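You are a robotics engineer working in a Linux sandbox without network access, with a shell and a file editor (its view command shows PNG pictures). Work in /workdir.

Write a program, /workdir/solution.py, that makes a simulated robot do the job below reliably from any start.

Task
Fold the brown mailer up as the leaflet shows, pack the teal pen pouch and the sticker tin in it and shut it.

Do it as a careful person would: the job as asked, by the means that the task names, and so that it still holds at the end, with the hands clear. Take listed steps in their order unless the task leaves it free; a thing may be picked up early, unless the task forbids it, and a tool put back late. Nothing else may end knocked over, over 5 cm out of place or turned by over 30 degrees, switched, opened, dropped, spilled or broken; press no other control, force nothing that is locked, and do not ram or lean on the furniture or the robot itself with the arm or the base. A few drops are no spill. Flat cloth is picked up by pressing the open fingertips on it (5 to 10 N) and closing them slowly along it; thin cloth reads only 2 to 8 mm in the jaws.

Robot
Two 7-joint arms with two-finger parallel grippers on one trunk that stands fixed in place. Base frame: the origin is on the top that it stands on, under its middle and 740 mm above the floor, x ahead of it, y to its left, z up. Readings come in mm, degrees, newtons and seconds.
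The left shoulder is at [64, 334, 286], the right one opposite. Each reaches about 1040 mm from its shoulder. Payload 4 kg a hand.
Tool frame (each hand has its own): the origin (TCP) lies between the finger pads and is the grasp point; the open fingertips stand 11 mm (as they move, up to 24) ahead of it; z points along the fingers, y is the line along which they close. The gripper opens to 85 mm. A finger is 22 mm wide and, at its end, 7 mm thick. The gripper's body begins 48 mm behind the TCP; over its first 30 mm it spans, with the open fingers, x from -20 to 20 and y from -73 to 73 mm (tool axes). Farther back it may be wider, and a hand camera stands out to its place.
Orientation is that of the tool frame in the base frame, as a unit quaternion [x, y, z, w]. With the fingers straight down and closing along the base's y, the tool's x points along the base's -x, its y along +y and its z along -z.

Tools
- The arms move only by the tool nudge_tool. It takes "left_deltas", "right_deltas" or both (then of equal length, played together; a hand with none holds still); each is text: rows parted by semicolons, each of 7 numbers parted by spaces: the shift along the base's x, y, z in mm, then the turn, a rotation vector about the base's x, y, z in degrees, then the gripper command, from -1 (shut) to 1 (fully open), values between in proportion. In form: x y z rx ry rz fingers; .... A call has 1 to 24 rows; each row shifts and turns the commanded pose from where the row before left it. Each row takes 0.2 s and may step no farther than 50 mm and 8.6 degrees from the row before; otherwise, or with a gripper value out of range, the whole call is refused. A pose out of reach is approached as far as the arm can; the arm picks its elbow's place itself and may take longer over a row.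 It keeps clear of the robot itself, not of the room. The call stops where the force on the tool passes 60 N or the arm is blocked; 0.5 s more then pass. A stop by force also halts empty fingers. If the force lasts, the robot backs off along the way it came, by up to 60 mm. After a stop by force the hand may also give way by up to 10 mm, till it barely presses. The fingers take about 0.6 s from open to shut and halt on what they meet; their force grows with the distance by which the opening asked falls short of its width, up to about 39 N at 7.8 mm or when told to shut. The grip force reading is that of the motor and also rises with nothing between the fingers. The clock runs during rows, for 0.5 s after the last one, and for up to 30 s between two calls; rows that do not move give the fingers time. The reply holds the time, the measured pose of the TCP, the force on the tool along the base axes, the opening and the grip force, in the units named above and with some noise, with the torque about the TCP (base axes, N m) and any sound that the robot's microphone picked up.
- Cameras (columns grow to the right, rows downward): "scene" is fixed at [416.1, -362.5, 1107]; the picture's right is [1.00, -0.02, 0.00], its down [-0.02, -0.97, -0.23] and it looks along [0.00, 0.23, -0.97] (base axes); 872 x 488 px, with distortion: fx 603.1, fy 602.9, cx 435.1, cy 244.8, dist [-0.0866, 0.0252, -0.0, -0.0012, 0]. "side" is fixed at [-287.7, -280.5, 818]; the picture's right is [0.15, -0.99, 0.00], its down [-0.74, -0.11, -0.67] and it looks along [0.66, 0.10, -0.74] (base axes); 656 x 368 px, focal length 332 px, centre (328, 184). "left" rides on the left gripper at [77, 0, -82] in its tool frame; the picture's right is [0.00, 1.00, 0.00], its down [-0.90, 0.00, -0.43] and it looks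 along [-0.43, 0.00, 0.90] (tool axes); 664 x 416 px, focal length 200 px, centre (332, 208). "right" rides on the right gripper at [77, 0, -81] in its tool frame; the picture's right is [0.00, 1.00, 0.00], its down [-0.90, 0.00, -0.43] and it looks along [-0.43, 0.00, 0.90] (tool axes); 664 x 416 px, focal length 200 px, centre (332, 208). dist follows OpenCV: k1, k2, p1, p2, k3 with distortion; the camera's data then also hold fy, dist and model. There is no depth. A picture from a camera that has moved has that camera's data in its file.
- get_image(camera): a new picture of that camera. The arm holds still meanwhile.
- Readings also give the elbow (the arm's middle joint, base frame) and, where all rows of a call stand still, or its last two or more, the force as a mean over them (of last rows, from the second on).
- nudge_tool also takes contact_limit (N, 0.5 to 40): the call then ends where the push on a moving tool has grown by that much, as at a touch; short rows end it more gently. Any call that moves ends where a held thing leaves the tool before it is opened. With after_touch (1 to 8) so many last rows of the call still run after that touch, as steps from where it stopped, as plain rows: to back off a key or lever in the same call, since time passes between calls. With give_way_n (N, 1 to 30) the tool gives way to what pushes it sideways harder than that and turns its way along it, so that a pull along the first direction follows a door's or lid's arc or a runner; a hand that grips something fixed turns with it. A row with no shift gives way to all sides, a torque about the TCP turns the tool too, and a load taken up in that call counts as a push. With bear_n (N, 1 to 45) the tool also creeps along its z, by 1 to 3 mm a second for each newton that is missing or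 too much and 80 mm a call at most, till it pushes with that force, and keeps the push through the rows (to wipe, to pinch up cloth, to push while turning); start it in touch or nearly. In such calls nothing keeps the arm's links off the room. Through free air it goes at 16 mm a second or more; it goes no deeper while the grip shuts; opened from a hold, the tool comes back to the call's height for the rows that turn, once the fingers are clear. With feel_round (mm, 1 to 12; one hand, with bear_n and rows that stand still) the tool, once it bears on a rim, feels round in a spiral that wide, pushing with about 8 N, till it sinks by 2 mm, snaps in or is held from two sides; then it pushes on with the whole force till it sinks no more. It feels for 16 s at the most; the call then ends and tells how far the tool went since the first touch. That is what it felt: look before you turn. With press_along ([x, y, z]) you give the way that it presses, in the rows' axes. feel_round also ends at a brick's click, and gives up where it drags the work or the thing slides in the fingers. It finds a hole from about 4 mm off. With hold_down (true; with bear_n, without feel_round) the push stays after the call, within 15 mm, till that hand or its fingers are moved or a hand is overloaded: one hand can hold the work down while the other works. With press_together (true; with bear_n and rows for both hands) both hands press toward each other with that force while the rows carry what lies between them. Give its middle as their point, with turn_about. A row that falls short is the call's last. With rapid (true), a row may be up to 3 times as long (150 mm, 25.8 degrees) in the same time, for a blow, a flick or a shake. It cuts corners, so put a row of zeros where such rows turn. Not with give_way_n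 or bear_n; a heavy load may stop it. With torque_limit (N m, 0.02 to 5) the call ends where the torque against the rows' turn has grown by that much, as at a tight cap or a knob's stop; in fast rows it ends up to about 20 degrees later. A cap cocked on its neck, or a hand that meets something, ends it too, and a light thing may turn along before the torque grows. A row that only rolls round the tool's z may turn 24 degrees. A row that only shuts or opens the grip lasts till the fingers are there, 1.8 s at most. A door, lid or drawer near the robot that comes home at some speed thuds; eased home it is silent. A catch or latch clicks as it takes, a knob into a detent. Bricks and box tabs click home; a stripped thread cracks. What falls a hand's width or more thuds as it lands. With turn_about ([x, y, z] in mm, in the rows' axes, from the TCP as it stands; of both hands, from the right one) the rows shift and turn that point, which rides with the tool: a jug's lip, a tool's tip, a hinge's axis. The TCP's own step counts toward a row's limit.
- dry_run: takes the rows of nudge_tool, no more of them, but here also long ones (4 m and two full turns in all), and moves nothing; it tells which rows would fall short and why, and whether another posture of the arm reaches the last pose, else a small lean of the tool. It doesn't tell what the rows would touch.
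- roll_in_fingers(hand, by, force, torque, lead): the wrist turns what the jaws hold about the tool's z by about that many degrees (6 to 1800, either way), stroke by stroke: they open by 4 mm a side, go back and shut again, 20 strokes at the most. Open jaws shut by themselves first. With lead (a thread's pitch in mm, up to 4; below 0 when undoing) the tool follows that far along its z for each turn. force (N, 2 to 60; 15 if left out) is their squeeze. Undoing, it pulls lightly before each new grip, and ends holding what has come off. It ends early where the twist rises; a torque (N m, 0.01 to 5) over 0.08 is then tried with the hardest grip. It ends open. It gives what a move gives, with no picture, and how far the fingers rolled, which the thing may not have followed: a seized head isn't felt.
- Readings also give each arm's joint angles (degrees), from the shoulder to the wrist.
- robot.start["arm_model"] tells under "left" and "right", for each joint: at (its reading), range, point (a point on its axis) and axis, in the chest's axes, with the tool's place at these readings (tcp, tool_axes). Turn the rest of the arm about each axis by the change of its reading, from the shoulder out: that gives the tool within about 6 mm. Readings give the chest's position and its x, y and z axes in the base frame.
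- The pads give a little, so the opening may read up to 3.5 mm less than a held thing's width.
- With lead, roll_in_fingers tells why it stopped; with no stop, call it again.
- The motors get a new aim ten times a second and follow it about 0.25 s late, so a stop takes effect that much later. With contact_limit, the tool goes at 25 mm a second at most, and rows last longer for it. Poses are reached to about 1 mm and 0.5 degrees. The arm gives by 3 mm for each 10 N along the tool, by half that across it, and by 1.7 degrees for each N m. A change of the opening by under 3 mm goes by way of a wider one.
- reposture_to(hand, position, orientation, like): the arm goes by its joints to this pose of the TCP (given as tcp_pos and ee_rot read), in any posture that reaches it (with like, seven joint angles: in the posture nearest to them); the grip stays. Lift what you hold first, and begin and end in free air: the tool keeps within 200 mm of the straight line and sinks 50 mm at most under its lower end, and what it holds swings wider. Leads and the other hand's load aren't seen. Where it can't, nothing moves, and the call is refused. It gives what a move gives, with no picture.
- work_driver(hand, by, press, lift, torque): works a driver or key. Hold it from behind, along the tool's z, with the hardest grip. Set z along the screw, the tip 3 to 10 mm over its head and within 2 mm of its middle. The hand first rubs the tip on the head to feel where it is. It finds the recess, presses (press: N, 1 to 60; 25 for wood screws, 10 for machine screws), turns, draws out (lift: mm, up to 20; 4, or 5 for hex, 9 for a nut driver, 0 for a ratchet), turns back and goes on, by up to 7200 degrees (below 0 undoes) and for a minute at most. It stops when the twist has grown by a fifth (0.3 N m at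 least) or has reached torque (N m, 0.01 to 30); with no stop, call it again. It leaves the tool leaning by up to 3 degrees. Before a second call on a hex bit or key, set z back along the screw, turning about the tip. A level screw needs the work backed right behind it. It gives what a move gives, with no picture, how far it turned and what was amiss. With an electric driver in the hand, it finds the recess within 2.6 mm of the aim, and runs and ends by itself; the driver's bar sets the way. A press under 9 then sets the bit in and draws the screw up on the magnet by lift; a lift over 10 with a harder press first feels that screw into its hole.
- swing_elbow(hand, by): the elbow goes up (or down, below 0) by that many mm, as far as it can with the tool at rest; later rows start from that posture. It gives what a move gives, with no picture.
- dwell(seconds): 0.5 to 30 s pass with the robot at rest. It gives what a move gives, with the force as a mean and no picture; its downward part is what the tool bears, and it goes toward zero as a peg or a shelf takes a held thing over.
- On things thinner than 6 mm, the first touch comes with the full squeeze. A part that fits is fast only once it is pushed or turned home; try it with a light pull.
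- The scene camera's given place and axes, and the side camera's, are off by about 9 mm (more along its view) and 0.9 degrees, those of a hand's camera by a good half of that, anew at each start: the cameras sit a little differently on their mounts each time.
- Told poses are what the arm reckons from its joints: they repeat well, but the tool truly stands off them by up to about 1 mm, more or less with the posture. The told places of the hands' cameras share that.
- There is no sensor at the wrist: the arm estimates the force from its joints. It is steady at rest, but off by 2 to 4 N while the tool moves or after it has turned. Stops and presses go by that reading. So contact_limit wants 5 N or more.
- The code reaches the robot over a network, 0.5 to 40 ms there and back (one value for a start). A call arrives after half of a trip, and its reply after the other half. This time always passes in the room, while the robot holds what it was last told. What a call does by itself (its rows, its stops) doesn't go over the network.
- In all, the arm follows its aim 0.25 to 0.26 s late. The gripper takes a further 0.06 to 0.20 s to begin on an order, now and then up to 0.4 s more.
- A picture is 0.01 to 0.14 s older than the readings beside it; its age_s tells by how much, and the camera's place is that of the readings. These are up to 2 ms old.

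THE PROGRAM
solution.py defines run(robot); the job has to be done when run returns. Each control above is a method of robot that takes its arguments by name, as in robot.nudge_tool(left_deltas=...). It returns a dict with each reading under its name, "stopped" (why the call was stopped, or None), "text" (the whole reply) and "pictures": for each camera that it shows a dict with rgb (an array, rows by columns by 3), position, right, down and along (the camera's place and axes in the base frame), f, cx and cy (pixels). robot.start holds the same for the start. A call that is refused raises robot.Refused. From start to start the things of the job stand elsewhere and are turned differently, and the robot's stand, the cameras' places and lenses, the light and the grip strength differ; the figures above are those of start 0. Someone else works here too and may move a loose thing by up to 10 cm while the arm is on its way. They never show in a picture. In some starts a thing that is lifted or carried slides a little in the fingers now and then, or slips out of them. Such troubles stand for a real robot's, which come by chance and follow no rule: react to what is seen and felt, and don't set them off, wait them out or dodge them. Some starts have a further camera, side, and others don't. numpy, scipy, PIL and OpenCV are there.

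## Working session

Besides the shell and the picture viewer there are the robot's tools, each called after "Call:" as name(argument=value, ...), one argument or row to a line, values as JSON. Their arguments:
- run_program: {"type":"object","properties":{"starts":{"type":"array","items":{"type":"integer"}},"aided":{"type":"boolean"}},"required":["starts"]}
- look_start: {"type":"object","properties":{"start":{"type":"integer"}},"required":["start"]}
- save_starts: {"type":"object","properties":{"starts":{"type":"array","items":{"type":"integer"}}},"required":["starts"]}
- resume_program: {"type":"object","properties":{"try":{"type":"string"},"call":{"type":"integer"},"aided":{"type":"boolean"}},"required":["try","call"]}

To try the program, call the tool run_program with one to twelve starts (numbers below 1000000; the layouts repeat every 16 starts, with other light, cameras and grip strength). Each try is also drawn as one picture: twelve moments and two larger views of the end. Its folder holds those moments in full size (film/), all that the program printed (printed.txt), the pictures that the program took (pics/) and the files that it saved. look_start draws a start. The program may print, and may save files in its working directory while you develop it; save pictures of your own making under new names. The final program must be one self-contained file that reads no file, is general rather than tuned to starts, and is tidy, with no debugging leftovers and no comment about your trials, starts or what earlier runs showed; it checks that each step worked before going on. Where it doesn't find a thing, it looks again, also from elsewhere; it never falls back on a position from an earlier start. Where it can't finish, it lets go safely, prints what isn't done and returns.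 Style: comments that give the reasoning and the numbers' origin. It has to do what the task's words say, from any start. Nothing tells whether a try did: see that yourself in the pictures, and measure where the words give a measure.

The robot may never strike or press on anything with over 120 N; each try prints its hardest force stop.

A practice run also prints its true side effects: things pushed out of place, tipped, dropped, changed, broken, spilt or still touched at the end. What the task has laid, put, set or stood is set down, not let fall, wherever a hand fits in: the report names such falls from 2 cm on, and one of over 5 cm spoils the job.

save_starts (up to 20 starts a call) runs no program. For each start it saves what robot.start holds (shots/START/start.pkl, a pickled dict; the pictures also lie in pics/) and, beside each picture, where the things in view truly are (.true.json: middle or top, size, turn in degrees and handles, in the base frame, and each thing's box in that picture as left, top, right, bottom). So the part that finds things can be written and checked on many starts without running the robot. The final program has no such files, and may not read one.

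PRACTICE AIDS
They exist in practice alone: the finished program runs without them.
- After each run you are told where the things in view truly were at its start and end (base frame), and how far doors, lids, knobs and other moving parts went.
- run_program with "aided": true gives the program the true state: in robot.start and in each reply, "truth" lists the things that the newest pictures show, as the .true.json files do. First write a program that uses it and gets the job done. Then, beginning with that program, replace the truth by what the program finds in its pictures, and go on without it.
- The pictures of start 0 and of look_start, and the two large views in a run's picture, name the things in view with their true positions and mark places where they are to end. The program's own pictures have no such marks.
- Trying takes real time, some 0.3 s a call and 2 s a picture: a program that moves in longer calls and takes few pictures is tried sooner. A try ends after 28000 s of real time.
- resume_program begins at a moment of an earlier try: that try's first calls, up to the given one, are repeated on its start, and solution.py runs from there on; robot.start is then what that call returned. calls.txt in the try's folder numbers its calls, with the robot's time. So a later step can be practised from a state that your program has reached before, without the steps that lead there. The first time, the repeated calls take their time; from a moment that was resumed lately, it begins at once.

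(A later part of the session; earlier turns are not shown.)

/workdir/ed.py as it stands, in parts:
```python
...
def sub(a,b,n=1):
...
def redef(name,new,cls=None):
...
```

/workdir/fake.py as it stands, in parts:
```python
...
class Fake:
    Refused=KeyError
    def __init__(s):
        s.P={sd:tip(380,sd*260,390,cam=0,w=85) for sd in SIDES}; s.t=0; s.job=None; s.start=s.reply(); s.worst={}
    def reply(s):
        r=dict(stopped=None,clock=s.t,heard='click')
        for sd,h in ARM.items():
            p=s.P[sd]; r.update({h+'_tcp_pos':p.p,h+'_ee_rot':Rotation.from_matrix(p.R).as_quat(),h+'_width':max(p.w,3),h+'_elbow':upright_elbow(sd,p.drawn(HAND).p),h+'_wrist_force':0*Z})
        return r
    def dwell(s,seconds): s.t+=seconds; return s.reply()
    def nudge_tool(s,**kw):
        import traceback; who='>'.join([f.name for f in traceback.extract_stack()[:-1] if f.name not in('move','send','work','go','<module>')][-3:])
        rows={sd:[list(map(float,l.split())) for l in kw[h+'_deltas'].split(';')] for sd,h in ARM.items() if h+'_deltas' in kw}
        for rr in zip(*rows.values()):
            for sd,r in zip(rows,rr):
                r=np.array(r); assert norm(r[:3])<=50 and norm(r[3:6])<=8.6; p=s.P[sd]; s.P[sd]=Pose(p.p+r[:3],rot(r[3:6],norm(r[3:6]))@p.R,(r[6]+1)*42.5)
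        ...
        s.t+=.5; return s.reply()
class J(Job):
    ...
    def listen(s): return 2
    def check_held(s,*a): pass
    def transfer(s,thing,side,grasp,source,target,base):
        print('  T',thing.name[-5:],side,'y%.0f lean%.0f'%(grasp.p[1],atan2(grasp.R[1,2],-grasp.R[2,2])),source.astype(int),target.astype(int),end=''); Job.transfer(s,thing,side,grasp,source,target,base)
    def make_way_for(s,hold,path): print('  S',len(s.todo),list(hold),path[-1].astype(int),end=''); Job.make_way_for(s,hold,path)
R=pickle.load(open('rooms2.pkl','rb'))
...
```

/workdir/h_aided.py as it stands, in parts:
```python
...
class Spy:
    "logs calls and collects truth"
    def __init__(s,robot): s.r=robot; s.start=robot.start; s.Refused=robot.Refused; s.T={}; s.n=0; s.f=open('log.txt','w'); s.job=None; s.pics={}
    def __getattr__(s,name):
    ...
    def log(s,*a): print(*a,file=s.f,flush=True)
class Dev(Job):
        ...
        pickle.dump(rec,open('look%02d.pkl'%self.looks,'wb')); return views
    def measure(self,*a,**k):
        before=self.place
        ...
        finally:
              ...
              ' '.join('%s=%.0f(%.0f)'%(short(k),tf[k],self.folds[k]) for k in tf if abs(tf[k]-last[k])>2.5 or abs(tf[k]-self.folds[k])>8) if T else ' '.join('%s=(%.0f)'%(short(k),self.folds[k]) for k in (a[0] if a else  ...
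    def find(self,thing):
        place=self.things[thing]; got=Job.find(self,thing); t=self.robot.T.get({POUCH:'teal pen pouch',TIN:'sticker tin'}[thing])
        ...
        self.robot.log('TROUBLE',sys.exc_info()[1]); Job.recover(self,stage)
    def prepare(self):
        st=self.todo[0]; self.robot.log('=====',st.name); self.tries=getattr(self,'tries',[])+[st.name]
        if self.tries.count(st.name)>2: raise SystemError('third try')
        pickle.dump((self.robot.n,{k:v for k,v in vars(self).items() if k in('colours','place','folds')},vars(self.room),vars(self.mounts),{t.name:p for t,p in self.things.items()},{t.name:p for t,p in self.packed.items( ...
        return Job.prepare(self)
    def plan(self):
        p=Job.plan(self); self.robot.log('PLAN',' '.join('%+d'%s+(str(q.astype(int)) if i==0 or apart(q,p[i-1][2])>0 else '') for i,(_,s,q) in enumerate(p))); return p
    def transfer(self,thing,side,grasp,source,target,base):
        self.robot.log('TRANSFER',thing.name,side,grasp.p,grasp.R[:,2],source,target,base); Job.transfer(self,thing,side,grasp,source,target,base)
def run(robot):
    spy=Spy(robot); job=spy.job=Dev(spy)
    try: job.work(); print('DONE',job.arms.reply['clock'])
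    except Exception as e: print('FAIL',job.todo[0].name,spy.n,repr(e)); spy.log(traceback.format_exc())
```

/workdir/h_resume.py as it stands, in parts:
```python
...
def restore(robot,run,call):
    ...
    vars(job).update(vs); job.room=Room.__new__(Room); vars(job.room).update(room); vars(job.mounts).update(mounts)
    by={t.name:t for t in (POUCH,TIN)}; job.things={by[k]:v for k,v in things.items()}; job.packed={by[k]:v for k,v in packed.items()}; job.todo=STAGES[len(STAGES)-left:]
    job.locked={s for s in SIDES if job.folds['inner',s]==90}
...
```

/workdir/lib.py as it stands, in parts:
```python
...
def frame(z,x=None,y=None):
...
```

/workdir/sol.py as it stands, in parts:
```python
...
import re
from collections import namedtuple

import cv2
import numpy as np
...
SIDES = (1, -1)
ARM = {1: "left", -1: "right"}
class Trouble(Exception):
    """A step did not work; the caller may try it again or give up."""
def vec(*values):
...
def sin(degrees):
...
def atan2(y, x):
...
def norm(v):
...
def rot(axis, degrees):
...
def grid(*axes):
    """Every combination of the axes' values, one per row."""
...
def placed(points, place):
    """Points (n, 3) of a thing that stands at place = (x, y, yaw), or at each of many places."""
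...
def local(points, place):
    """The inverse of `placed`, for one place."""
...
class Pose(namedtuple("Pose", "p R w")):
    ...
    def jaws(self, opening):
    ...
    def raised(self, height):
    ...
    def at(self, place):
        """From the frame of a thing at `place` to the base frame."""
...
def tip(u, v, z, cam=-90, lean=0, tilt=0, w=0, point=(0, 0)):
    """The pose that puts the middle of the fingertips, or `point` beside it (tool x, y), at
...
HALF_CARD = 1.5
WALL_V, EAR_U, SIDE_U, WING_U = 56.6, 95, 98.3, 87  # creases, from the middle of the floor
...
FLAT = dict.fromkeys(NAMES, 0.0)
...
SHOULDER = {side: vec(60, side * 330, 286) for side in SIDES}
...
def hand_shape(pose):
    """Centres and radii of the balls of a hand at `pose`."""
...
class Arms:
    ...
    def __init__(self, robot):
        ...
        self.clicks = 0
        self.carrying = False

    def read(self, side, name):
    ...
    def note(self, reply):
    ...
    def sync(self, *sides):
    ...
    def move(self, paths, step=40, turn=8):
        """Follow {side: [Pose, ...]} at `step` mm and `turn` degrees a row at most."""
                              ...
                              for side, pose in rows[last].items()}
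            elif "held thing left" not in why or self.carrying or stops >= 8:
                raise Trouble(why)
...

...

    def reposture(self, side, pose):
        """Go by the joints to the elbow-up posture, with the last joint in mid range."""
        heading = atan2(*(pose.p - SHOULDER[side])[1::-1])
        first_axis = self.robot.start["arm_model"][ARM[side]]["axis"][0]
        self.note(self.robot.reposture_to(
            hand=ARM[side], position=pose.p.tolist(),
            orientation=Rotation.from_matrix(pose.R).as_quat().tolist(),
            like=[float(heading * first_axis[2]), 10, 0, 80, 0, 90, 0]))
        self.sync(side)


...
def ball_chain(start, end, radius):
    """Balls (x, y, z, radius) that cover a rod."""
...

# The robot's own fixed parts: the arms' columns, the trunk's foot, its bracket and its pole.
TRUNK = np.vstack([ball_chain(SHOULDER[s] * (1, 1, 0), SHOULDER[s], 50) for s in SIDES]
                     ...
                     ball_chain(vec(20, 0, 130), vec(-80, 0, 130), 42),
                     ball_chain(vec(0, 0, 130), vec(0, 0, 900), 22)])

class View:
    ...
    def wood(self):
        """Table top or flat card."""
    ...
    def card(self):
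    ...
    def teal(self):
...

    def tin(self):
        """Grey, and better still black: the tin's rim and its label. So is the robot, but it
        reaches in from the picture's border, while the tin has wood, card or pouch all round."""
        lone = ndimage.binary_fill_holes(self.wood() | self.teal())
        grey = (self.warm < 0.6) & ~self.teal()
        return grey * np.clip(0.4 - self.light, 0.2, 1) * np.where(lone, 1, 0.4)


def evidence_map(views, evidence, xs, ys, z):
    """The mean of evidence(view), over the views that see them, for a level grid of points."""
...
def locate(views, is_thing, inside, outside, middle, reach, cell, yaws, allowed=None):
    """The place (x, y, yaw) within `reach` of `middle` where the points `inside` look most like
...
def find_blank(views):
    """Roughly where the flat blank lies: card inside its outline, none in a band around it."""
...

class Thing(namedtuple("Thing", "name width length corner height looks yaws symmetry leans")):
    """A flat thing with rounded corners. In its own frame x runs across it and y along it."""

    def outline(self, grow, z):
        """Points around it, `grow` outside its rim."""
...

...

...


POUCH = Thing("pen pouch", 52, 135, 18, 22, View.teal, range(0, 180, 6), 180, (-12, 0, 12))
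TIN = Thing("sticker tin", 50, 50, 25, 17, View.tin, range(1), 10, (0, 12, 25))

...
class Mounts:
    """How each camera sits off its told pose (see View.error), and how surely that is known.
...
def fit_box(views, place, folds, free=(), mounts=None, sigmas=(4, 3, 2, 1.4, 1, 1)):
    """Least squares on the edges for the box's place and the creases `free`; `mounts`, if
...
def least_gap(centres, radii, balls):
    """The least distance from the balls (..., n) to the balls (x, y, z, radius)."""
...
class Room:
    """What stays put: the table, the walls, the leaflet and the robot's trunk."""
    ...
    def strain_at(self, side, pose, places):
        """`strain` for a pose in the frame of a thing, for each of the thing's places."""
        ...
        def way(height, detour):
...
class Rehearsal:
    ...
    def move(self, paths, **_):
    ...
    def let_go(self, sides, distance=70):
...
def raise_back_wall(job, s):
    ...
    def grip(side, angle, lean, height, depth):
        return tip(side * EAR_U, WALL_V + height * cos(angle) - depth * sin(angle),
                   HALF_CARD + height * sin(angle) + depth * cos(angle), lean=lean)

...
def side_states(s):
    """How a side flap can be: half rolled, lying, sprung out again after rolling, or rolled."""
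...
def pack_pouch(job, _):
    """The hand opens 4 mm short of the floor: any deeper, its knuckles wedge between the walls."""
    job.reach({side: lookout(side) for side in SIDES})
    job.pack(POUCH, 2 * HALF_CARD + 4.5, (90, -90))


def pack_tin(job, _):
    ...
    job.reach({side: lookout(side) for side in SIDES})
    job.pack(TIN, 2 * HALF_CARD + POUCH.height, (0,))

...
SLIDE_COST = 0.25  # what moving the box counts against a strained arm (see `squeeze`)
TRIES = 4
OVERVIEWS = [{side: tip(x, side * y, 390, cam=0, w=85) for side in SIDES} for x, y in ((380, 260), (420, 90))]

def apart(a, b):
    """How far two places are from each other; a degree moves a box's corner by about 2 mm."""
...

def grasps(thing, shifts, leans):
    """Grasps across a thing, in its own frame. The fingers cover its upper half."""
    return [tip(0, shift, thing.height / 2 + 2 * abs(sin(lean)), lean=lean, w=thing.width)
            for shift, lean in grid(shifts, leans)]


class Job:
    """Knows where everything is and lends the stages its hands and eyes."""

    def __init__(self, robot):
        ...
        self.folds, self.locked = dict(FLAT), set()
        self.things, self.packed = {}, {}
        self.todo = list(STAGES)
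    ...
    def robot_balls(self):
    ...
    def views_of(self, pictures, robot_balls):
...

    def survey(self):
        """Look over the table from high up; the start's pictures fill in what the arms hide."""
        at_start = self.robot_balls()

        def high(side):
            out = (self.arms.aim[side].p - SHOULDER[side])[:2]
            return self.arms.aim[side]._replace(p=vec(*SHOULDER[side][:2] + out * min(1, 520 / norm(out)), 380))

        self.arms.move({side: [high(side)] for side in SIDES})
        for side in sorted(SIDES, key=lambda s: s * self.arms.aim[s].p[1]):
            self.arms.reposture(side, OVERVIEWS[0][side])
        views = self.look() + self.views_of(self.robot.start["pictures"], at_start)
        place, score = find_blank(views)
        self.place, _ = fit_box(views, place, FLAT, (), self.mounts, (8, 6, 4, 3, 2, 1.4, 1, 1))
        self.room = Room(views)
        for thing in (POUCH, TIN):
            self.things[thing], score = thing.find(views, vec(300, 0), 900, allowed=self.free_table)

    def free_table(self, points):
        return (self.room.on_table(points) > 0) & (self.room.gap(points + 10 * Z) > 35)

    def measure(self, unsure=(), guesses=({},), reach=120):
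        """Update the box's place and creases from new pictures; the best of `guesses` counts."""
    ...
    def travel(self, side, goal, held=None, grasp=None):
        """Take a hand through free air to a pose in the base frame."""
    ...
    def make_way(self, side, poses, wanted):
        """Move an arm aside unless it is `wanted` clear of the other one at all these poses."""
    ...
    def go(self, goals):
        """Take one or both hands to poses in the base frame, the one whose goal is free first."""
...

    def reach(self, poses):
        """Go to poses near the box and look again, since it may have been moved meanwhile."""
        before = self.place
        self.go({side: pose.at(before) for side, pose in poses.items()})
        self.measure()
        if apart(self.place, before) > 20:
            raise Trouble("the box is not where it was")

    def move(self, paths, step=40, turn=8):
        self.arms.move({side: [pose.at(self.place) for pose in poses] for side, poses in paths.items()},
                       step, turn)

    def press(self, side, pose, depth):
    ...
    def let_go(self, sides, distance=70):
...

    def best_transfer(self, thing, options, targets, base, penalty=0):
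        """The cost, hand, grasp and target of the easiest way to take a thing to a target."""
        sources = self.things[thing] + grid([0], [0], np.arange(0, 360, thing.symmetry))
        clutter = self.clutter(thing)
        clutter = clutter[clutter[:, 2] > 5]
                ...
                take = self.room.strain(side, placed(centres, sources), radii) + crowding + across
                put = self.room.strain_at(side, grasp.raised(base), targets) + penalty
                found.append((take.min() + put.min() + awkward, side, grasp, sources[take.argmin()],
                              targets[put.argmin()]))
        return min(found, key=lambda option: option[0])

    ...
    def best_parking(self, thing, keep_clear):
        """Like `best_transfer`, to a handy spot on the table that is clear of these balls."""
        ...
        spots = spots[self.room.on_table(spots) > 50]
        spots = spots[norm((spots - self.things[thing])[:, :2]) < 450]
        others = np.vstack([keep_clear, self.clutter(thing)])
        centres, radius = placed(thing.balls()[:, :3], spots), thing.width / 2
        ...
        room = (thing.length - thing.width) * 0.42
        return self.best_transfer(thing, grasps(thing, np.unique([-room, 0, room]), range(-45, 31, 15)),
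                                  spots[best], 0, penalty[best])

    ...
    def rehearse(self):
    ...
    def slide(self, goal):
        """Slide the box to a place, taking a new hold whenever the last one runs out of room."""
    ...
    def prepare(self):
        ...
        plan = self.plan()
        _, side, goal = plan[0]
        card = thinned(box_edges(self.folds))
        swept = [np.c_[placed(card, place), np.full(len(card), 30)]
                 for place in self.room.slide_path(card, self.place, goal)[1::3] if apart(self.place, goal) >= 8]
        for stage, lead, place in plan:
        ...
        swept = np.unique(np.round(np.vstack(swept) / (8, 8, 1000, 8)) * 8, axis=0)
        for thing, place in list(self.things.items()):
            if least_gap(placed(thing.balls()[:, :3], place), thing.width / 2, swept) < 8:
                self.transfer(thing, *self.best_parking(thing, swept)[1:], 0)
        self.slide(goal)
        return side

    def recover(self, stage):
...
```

```bash
cd /workdir && python3 - <<'E'
from ed import *
redef('tin','''
    def tin(self):
        """Grey, and better still black: the tin's rim and its label."""
        return (self.warm < 0.6) * ~self.teal() * np.clip(0.4 - self.light, 0.2, 1)

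    def lone(self):
        """Things have wood all round them; the robot and the walls reach in from the border."""
        return np.where(ndimage.binary_fill_holes(self.wood()), 1, 0.4)
''',cls='View')
sub("ball_chain(vec(0, 0, 130), vec(0, 0, 900), 22)])","ball_chain(vec(-10, 0, 130), vec(-165, 0, 760), 24), [(-140, 0, 870, 70)]])")
sub("the trunk's foot, its bracket and its pole.","the trunk's foot, bracket, pole and head.")
redef('find','''
    def find(self, views, allowed, middle=(300, 0), reach=900, ground=0):
        """Its place and score (see `locate`), if it lies at the height `ground`."""
        def looks(view):
            return self.looks(view) * (view.lone() if reach > 200 else 1)

        top = ground + self.height - 2
        inside = np.vstack([self.outline(grow, top) for grow in (-2, -5, -8, -11)])
        outside = np.vstack([self.outline(grow, top) for grow in (3, 6, 10, 14)])
        place, _ = locate(views, looks, inside, outside, middle, reach + self.length,
                          range(0, self.symmetry, 10),
                          lambda points: allowed(points) & (norm(points[:, :2] - middle) < reach))
        return locate(views, looks, inside, outside, place, self.length / 2 + 30, 1,
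                      place[2] + np.arange(-7, 8))

    def turned_like(self, place, other):
        """The same place, counted with the yaw that is nearest to the other's."""
        return place - Z * self.symmetry * round((place[2] - other[2]) / self.symmetry)
''',cls='Thing')
sub('height looks yaws symmetry','height looks symmetry'); sub('View.teal, range(0, 180, 6), 180','View.teal, 180'); sub('View.tin, range(1), 10','View.tin, 10')
sub("        self.carrying = False\n",""); sub(" or self.carrying or stops"," or stops")
redef('balls','''
    def holds(self, side):
        """Whether the fingers are shut on something thicker than card."""
        return self.aim[side].w == 0 and self.read(side, "width") > 25

    def balls(self, side):
        """Balls (x, y, z, radius) that cover an arm as it stands, with what it holds."""
        pose, elbow = self.pose(side), self.read(side, "elbow")
        centres, radii = hand_shape(pose)
        balls = [np.c_[centres, radii], ball_chain(centres[-1], elbow, 50),
                 ball_chain(elbow, SHOULDER[side], 58)]
        if self.holds(side):
            balls.append(ball_chain(*(pose.p + pose.R @ vec(x, 0, 20) for x in (-45, 45)), 30))
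        return np.vstack(balls)
''',cls='Arms')
sub('''    def reposture(self, side, pose):
        """Go by the joints to the elbow-up posture, with the last joint in mid range."""
        heading = atan2(*(pose.p - SHOULDER[side])[1::-1])
        first_axis = self.robot.start["arm_model"][ARM[side]]["axis"][0]
        self.note(self.robot.reposture_to(
            hand=ARM[side], position=pose.p.tolist(),
            orientation=Rotation.from_matrix(pose.R).as_quat().tolist(),
            like=[float(heading * first_axis[2]), 10, 0, 80, 0, 90, 0]))
        self.sync(side)
''','''    def unfold(self, poses):
        """From any start, rise above the leaflet and go by the joints to {side: pose}, in the
        posture with the elbow up and the last joint in mid range."""
        def high(side):
            out = (self.aim[side].p - SHOULDER[side])[:2]
            x, y = SHOULDER[side][:2] + out * min(1, 520 / norm(out))
            return self.aim[side]._replace(p=vec(x, y, 380))

        self.move({side: [high(side)] for side in SIDES})
        for side in sorted(SIDES, key=lambda s: s * self.aim[s].p[1]):  # the inner hand first
            heading = atan2(*(poses[side].p - SHOULDER[side])[1::-1])
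            first_axis = self.robot.start["arm_model"][ARM[side]]["axis"][0]
            self.note(self.robot.reposture_to(
                hand=ARM[side], position=poses[side].p.tolist(),
                orientation=Rotation.from_matrix(poses[side].R).as_quat().tolist(),
                like=[float(heading * first_axis[2]), 10, 0, 80, 0, 90, 0]))
            self.sync(side)
''')
sub("TRIES = 4\n","TRIES = 5\nSURE, FAINT = 0.35, 0.22  # scores of `locate`; look-alikes in the room stay below about 0.2\n")
redef('survey','''
    def survey(self):
        """Look over the table from high up; the start's pictures fill in what the arms hide."""
        at_start = self.robot_balls()
        self.arms.unfold(OVERVIEWS[0])
        views = self.look() + self.views_of(self.robot.start["pictures"], at_start)
        if self.take_stock(views) < SURE:
            self.arms.move({side: [pose] for side, pose in OVERVIEWS[1].items()})
            if self.take_stock(views + self.look()) < FAINT:
                raise Trouble("the mailer, the pouch and the tin are not all to be seen")

    def take_stock(self, views):
        """Find everything. Returns the worst score."""
        self.mounts = Mounts()
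        place, worst = find_blank(views)
        self.place, _ = fit_box(views, place, FLAT, (), self.mounts, (8, 6, 4, 3, 2, 1.4, 1, 1))
        self.room = Room(views)
        for thing in (POUCH, TIN):
            self.things[thing], score = thing.find(views, self.free_table)
            worst = min(worst, score)
        return worst
''',cls='Job')
redef('find','''
    def ground(self, place):
        """The height at which a thing lies at this place: on the table, or in the box."""
        inside = (abs(local(place, self.place)[:2]) < (EAR_U, WALL_V)).all()
        return inside * (2 * HALF_CARD + sum(thing.height for thing in self.packed))

    def spot(self, thing):
        """Look for a thing near where it should be. Returns whether it is seen."""
        views, place = self.look(), self.things[thing]
        for reach in (130, 40):  # twice, since it may lie at another height than was thought
            place, score = thing.find(views, self.free_table, place[:2], reach, self.ground(place))
        if score > 0.3:
            self.things[thing] = place
        return score > 0.3

    def search(self, thing):
        """Look for a thing all over the table, from high up."""
        views = []
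        for overview in OVERVIEWS:
            self.go(overview)
            views += self.look()
        place, score = thing.find(views, self.free_table)
        if score < FAINT:
            raise Trouble(f"the {thing.name} is nowhere to be seen")
        self.things[thing] = place
''',cls='Job')
redef('reach','''
    def reach(self, poses):
        self.go({side: pose.at(self.place) for side, pose in poses.items()})
        self.confirm()

    def confirm(self):
        """Look at the box again, since it may have been moved while the hands were under way."""
        before = self.place
        self.measure()
        if apart(self.place, before) > 20:
            raise Trouble("the box is not where it was")
''',cls='Job')
sub('''    def best_transfer(self, thing, options, targets, base, penalty=0):
        """The cost, hand, grasp and target of the easiest way to take a thing to a target."""
        sources = self.things[thing] + grid([0], [0], np.arange(0, 360, thing.symmetry))
''','''    def best_transfer(self, thing, start, options, targets, penalty=0):
        """The easiest way to take a thing to one of the targets by one of the grasps `options`."""
        sources = start + grid([0], [0], np.arange(0, 360, thing.symmetry))
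''')
sub('''                put = self.room.strain_at(side, grasp.raised(base), targets) + penalty
                found.append((take.min() + put.min() + awkward, side, grasp, sources[take.argmin()],
                              targets[put.argmin()]))
        return min(found, key=lambda option: option[0])''','''                put = self.room.strain_at(side, grasp.raised(self.ground(targets[0])), targets) + penalty
                found.append(Transfer(take.min() + put.min() + awkward, side, grasp,
                                      sources[take.argmin()], targets[put.argmin()]))
        return min(found, key=lambda transfer: transfer.cost)''')
sub('''class Job:
''','''Transfer = namedtuple("Transfer", "cost side grasp source target")


class Job:
''')
sub("lean=lean, w=thing.width)","lean=lean)")
redef('transfer','''
    def pick(self, thing, side, grasp, source):
        opened = grasp.jaws(thing.width + 20)
        self.travel(side, opened.raised(70).at(source))
        seen = self.spot(thing)
        place = thing.turned_like(self.things[thing], source)
        if not seen or apart(place, source) > 25:
            raise Trouble("it is not where it was")
        self.arms.move({side: [opened.raised(70).at(place), opened.at(place)]}, step=20)
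        if self.arms.pose(side).p[2] > grasp.p[2] + 3.5:
            raise Trouble("a finger came down on it")
        self.arms.move({side: [grasp.at(place)]})
        self.arms.move({side: [grasp.raised(15).at(place)]}, step=8)
        if abs(self.arms.read(side, "width") - thing.width) > 5:
            raise Trouble("it does not sit well in the fingers")

    def put(self, thing, side, grasp, target):
        """Over the box the hand keeps to the front, away from the lid, until it is nearly in.
        It opens 4 mm short of the bare floor: any deeper, its knuckles wedge between the walls."""
        boxed = self.ground(target) > 0
        low = max(self.ground(target), 7.5) if boxed else 0
        aside = boxed * 25 * rot(Z, self.place[2])[:, 1]
        self.things[thing] = target
        self.travel(side, grasp.raised(85 if boxed else 15).at(target - aside), thing, grasp)
        if not self.arms.holds(side):
            raise Trouble("it slipped out of the fingers")
        down = [grasp.raised(low - 0.5).at(target)]
        if boxed:
            self.confirm()
            down[:0] = grasp.raised(66).at(target - 0.6 * aside), grasp.raised(40).at(target)
        self.arms.move({side: down}, step=8)
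        opened = grasp.jaws(thing.width + 5)
        self.arms.move({side: [opened.raised(low).at(target)]})
        self.arms.move({side: [opened.raised(70).at(target), opened.raised(90).at(target - aside)]},
                       step=15)

    def transfer(self, thing, how):
        """One attempt to move a thing; a look afterwards tells where it really is."""
        _, side, grasp, source, target = how
        above = [grasp.jaws(70).raised(70).at(place) for place in np.linspace(source, target, 5)]
        self.make_way(-side, above + [grasp.at(source), grasp.at(target)], 25)
        try:
            self.pick(thing, side, grasp, source)
            self.put(thing, side, grasp, target)
        except Trouble as trouble:
            print(f"{thing.name}: {trouble}")
            if self.arms.holds(side):
                self.put(thing, side, grasp, source)
            else:
                self.let_go([side])
        if not self.spot(thing):
            self.search(thing)
''',cls='Job')
redef('check_held','',cls='Job')
sub('''        return self.best_transfer(thing, grasps(thing, np.unique([-room, 0, room]), range(-45, 31, 15)),
                                  spots[best], 0, penalty[best])''','''        options = grasps(thing, np.unique([-room, 0, room]), range(-45, 31, 15))
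        return self.best_transfer(thing, self.things[thing], options, spots[best], penalty[best])''')
redef('pack','''
    def drag(self, thing, target):
        """Draw a thing that has fallen into the box to its place under the fingertips, since
        there is no room to grip it beside a wall."""
        top, spread = self.ground(target) + thing.height, 0.6 * (thing.length - thing.width)
        touches = [tip(0, 0, top, cam=0, tilt=tilt, w=spread) for tilt in (-20, 0, 20)]
        _, side, touch, source, _ = self.best_transfer(thing, self.things[thing], touches, target[None])
        target = thing.turned_like(target, source)
        self.make_way(-side, [touch.at(source), touch.at(target)], 25)
        self.travel(side, touch.raised(70).at(source))
        self.arms.move({side: [touch.raised(-3).at(source)]}, step=5)
        self.arms.move({side: [touch.raised(-3).at(target)]}, step=3, turn=3)
        self.arms.move({side: [touch.raised(10).at(target), touch.jaws(70).raised(80).at(target)]})
        self.spot(thing)

    def pack(self, thing, turns):
        """Set a thing down in the middle of the box, by way of a handier spot if that helps. It
        lies well if it leaves 10 mm along the walls for the wings and the tuck flap."""
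        options = grasps(thing, [0], thing.leans)
        for _ in range(2 * TRIES):
            start = self.things[thing]
            rim = local(placed(thing.outline(0, 0), start), self.place)
            if (abs(rim[:, :2]) < (78, 45)).all():
                break
            targets = vec(*placed([2 * Y], self.place)[0, :2], self.place[2]) + grid([0], [0], turns)
            if self.ground(start):
                self.drag(thing, targets[0])
            else:
                how = self.best_transfer(thing, start, options, targets)
                if how.cost > 0.7:
                    first = self.best_parking(thing, np.zeros((0, 4)))
                    if self.best_transfer(thing, first.target, options, targets).cost < how.cost - 0.3:
                        how = first
                self.transfer(thing, how)
            self.measure()
        if self.ground(self.things[thing]):
            self.packed.append(thing)
            del self.things[thing]
''',cls='Job')
sub("self.things, self.packed = {}, {}","self.things, self.packed = {}, []")
sub('''    """The hand opens 4 mm short of the floor: any deeper, its knuckles wedge between the walls."""
''','')
sub("job.pack(POUCH, 2 * HALF_CARD + 4.5, (90, -90))","job.pack(POUCH, (90, -90))"); sub("job.pack(TIN, 2 * HALF_CARD + POUCH.height, (0,))","job.pack(TIN, (0,))")
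redef('grasps','''
def grasps(thing, shifts, leans):
    """Grasps across a thing, in its own frame. The fingers cover its upper half."""
    return [tip(0, shift, thing.height / 2 + 2 * abs(sin(lean)), lean=lean, w=thing.width).jaws(0)
            for shift, lean in grid(shifts, leans)]
''')
sub('''        for thing, place in list(self.things.items()):
            if least_gap(placed(thing.balls()[:, :3], place), thing.width / 2, swept) < 8:
                self.transfer(thing, *self.best_parking(thing, swept)[1:], 0)
        self.slide(goal)
        return side
''','''        for _ in range(2 * TRIES):
            in_way = [thing for thing, place in self.things.items()
                      if least_gap(placed(thing.balls()[:, :3], place), thing.width / 2, swept) < 8]
            if not in_way:
                self.slide(goal)
                return side
            self.transfer(in_way[0], self.best_parking(in_way[0], swept))
        raise Trouble("there is no room for the work")
''')
sub('''        _, side, goal = plan[0]
''','''        _, side, goal = plan[0]
        if self.folds["floor"] > 8:  # tipped up, the box offers no hold
            goal = self.place
''')
redef('recover','''
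    def recover(self, stage, overview):
        """Let go, step back and see what state the box is in and where the things are."""
        self.let_go(SIDES)
        self.go(overview)
        tips = (0, 20, 42) if stage.work is raise_back_wall and not self.locked else ()
        guesses = [{}] + [{"floor": angle, "back": angle} for angle in tips]
        if stage.work in (raise_back_wall, fold_other_side):
            guesses += [{**guess, **state} for guess in guesses
                        for side in set(SIDES) - self.locked for state in side_states(side)]
        self.measure(stage.creases, guesses, 160)
        views = self.look()
        for thing in self.things:
            place, score = thing.find(views, self.free_table)
            if score > SURE:
                self.things[thing] = place
''',cls='Job')
redef('work','''
    def perform(self, stage):
        shaken = False
        for attempt in range(TRIES):
            try:
                if shaken:
                    self.recover(stage, OVERVIEWS[1 - attempt % 2])
                    shaken = False
                if not stage.done(self, stage):
                    stage.work(self, self.prepare())
                    self.measure(stage.creases)
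                if stage.done(self, stage):
                    return
            except (Trouble, self.robot.Refused) as trouble:
                print(f"{stage.name}: {trouble}")
                shaken = True
        raise Trouble(f"could not {stage.name}")

    def work(self):
        self.survey()
        self.rehearse()
        while self.todo:
            self.perform(self.todo[0])
            self.todo.pop(0)
''',cls='Job')
redef('run','''
def run(robot):
    job = Job(robot)
    try:
        job.work()
    except (Trouble, robot.Refused) as trouble:
        print(f"Stopped: {trouble}. Not done: {', '.join(stage.name for stage in job.todo)}.")
        with suppress(Trouble, robot.Refused):
            job.let_go(SIDES)
''')
sub("from collections import namedtuple\n","from collections import namedtuple\nfrom contextlib import suppress\n")
E
python3 - <<'E'
s=open('/workdir/h_aided.py').read()
a=s.index("    def find(self,thing):"); b=s.index("    def prepare(self):")
s=s[:a]+'''    def sight(self,thing,how):
        place=self.things[thing]; got=how(self,thing); t=self.robot.T.get({POUCH:'teal pen pouch',TIN:'sticker tin'}[thing]); p=self.things[thing]
        if not got or norm((p-place)[:2])>8 or t and (t['tilt']>2 or norm(p[:2]-t['centre'][:2])>6): self.robot.log('SIGHT',self.looks,thing.name,got,'expected',place,'seen',p,'true',t and (t['centre'],t['yaw'],t['tilt']))
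        return got
    def spot(self,thing): return self.sight(thing,Job.spot)
    def search(self,thing): return self.sight(thing,Job.search)
    def take_stock(self,views):
        s=Job.take_stock(self,views); self.robot.log('STOCK %.2f'%s,self.place,*self.things.values()); return s
'''+s[b:]
a=s.index("    def transfer(self")
s=s[:a]+'''    def transfer(self,thing,h):
        self.robot.log('TRANSFER',thing.name[-5:],'%.1f'%h.cost,h.side,'y%.0f lean%.0f'%(h.grasp.p[1],atan2(h.grasp.R[1,2],-h.grasp.R[2,2])),h.source.astype(int),h.target.astype(int)); Job.transfer(self,thing,h)
import builtins
SPY=[]
def print(*a,**k):
    if SPY and not k and sys._getframe(1).f_code.co_name in('transfer','perform','roll_side'): SPY[0].log('TROUBLE',*a); a=(SPY[0].n,str(a[0])[:110])
    builtins.print(*a,**k)
def run(robot):
    spy=Spy(robot); job=spy.job=Dev(spy)
    try: job.work(); print('DONE',job.arms.reply['clock'])
    except Exception as e: print('FAIL',job.todo[0].name,spy.n,repr(e)); spy.log(traceback.format_exc())
'''
s=s.replace("s.job=None; s.pics={}","s.job=None; s.pics={}; SPY.append(s)").replace("{t.name:p for t,p in self.packed.items()}","[t.name for t in self.packed]").replace("count(st.name)>2","count(st.name)>3")
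open('/workdir/h_aided.py','w').write(s)
s=open('/workdir/h_resume.py').read().replace("job.packed={by[k]:v for k,v in packed.items()}","job.packed=[by[k] for k in packed]"); open('/workdir/h_resume.py','w').write(s)
s=open('/workdir/fake.py').read()
a=s.index("    def measure(s"); b=s.index("    def make_way_for")
s=s[:a]+'''    def measure(s,unsure=(),guesses=({},),reach=0): s.folds.update(guesses[0])
    def spot(s,thing): return True
    def look(s): pass
    def listen(s): return 2
    def transfer(s,thing,h):
        print('  T',thing.name[-5:],'%.1f'%h.cost,h.side,'y%.0f lean%.0f'%(h.grasp.p[1],atan2(h.grasp.R[1,2],-h.grasp.R[2,2])),h.source.astype(int),h.target.astype(int),end=''); s.robot.least=thing.width; Job.transfer(s,thing,h); s.robot.least=3
'''+s[b:]
s=s.replace("max(p.w,3)","max(p.w,s.least)").replace("    Refused=KeyError\n","    Refused=KeyError; least=3\n")
open('/workdir/fake.py','w').write(s)
E
./mk h_aided.py; (python3 fake.py 2 8 & python3 fake.py 14 15; wait)
```

```text
== 2  T pouch 0.1 1 y0 lean0 [652 155  64] [675  90 150]  T r tin 28.9 -1 y-10 lean30 [ 17 133 447] [ 150 -120  150]  T r tin 4.5 -1 y-10 lean30 [ 150 -120  180] [570 -50 180]  S 12 [-1, 1] [408 240 100]  S 9 [1] [408 240  80]  T pouch 0.0 1 y0 lean0 [675  90 150] [406 240 170]  S 4 [1] [324 160  80]  T r tin 0.0 -1 y0 lean0 [570 -50 450] [322 160  80]
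   507s sim, 25s cpu {'strain transfer>put>travel': 3.8, 'strain transfer>transfer>put': 5.1, 'strain transfer>transfer>pick': 4.3, 'strain perform>prepare>slide': 1.1, 'gap perform>fold_back_ear': -3.0}
== 8  T pouch 2.2 1 y-45 lean30 [ 155 -310  189] [ 290 -470  180]  T r tin 0.5 1 y-10 lean30 [214 342  62] [255 580  90]  S 12 [1, -1] [264 -40  70]  S 10 [1] [288  80  90]  S 8 [1] [252  40  50]  S 6 [1] [288 140  90]  T pouch 0.0 -1 y-4 lean12 [ 290 -470  360] [286 140 180]  T r tin 0.0 1 y0 lean0 [255 580  90] [286 140  90]  S 2 [1] [288   0  90]
   556s sim, 18s cpu {'strain transfer>pick>travel': 2.1, 'strain transfer>transfer>pick': 2.1, 'strain transfer>put>travel': 1.9, 'strain perform>prepare>slide': 0.9, 'gap perform>fold_back_ear': -3.0}
== 14  T r tin 0.9 1 y-5 lean15 [  37 -133   98] [465 -85  30]  S 12 [1, -1] [ 29  -2 150]  S 12 [1, -1] [147 -41  89]  S 12 [-1, 1] [170 -48  77]  S 12 [1, -1] [204 -60  60]  S 11 [1] [336 -80 100]  S 9 [1] [312 -60 110]  S 7 [1] [ 288 -100   90]  S 5 [1] [ 288 -160   90]  T pouch 0.1 1 y-4 lean12 [ 72 545 164] [ 286 -160    0]  T r tin 0.0 -1 y-4 lean12 [465 -85  40] [ 286 -160   90]
   586s sim, 29s cpu {'strain slide>reach>travel': 6.4, 'gap perform>fold_back_ear': -3.0, 'strain perform>fold_wings>pinch': 0.9, 'strain perform>fold_wings': 1.0}
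== 15  T r tin 0.1 1 y-5 lean15 [270 236  99] [290 300 120]  T pouch 1.5 1 y-45 lean30 [ 186 -298  190] [ 290 -505  180]  T r tin 0.3 1 y-5 lean15 [290 300 120] [325 510  90]  S 11 [1] [348   0  90]  S 7 [1] [ 324 -160  100]  T pouch 0.0 -1 y-4 lean12 [ 290 -505  360] [ 322 -160  190]  T r tin 0.0 1 y0 lean0 [325 510  90] [ 322 -160  100]
   509s sim, 16s cpu {'strain transfer>pick>travel': 1.3, 'strain transfer>transfer>pick': 1.3, 'gap perform>fold_back_ear': -3.0}
```

```bash
cd /workdir && python3 - <<'E'
from ed import *
sub("        spots = spots[norm((spots - self.things[thing])[:, :2]) < 450]\n","")
E
./mk h_aided.py; python3 fake.py 2
```

```text
== 2  T pouch 0.1 1 y0 lean0 [652 155  64] [675  90 150]  T r tin 0.9 -1 y10 lean-30 [ 17 133 267] [570 -50   0]  S 12 [-1, 1] [408 240 100]  S 9 [1] [408 240  80]  T pouch 0.0 1 y0 lean0 [675  90 150] [406 240 170]  S 4 [1] [324 160  80]  T r tin 0.0 -1 y0 lean0 [570 -50  90] [322 160  80]
   503s sim, 20s cpu {'strain perform>prepare>slide': 1.1, 'gap perform>fold_back_ear': -3.0}
```

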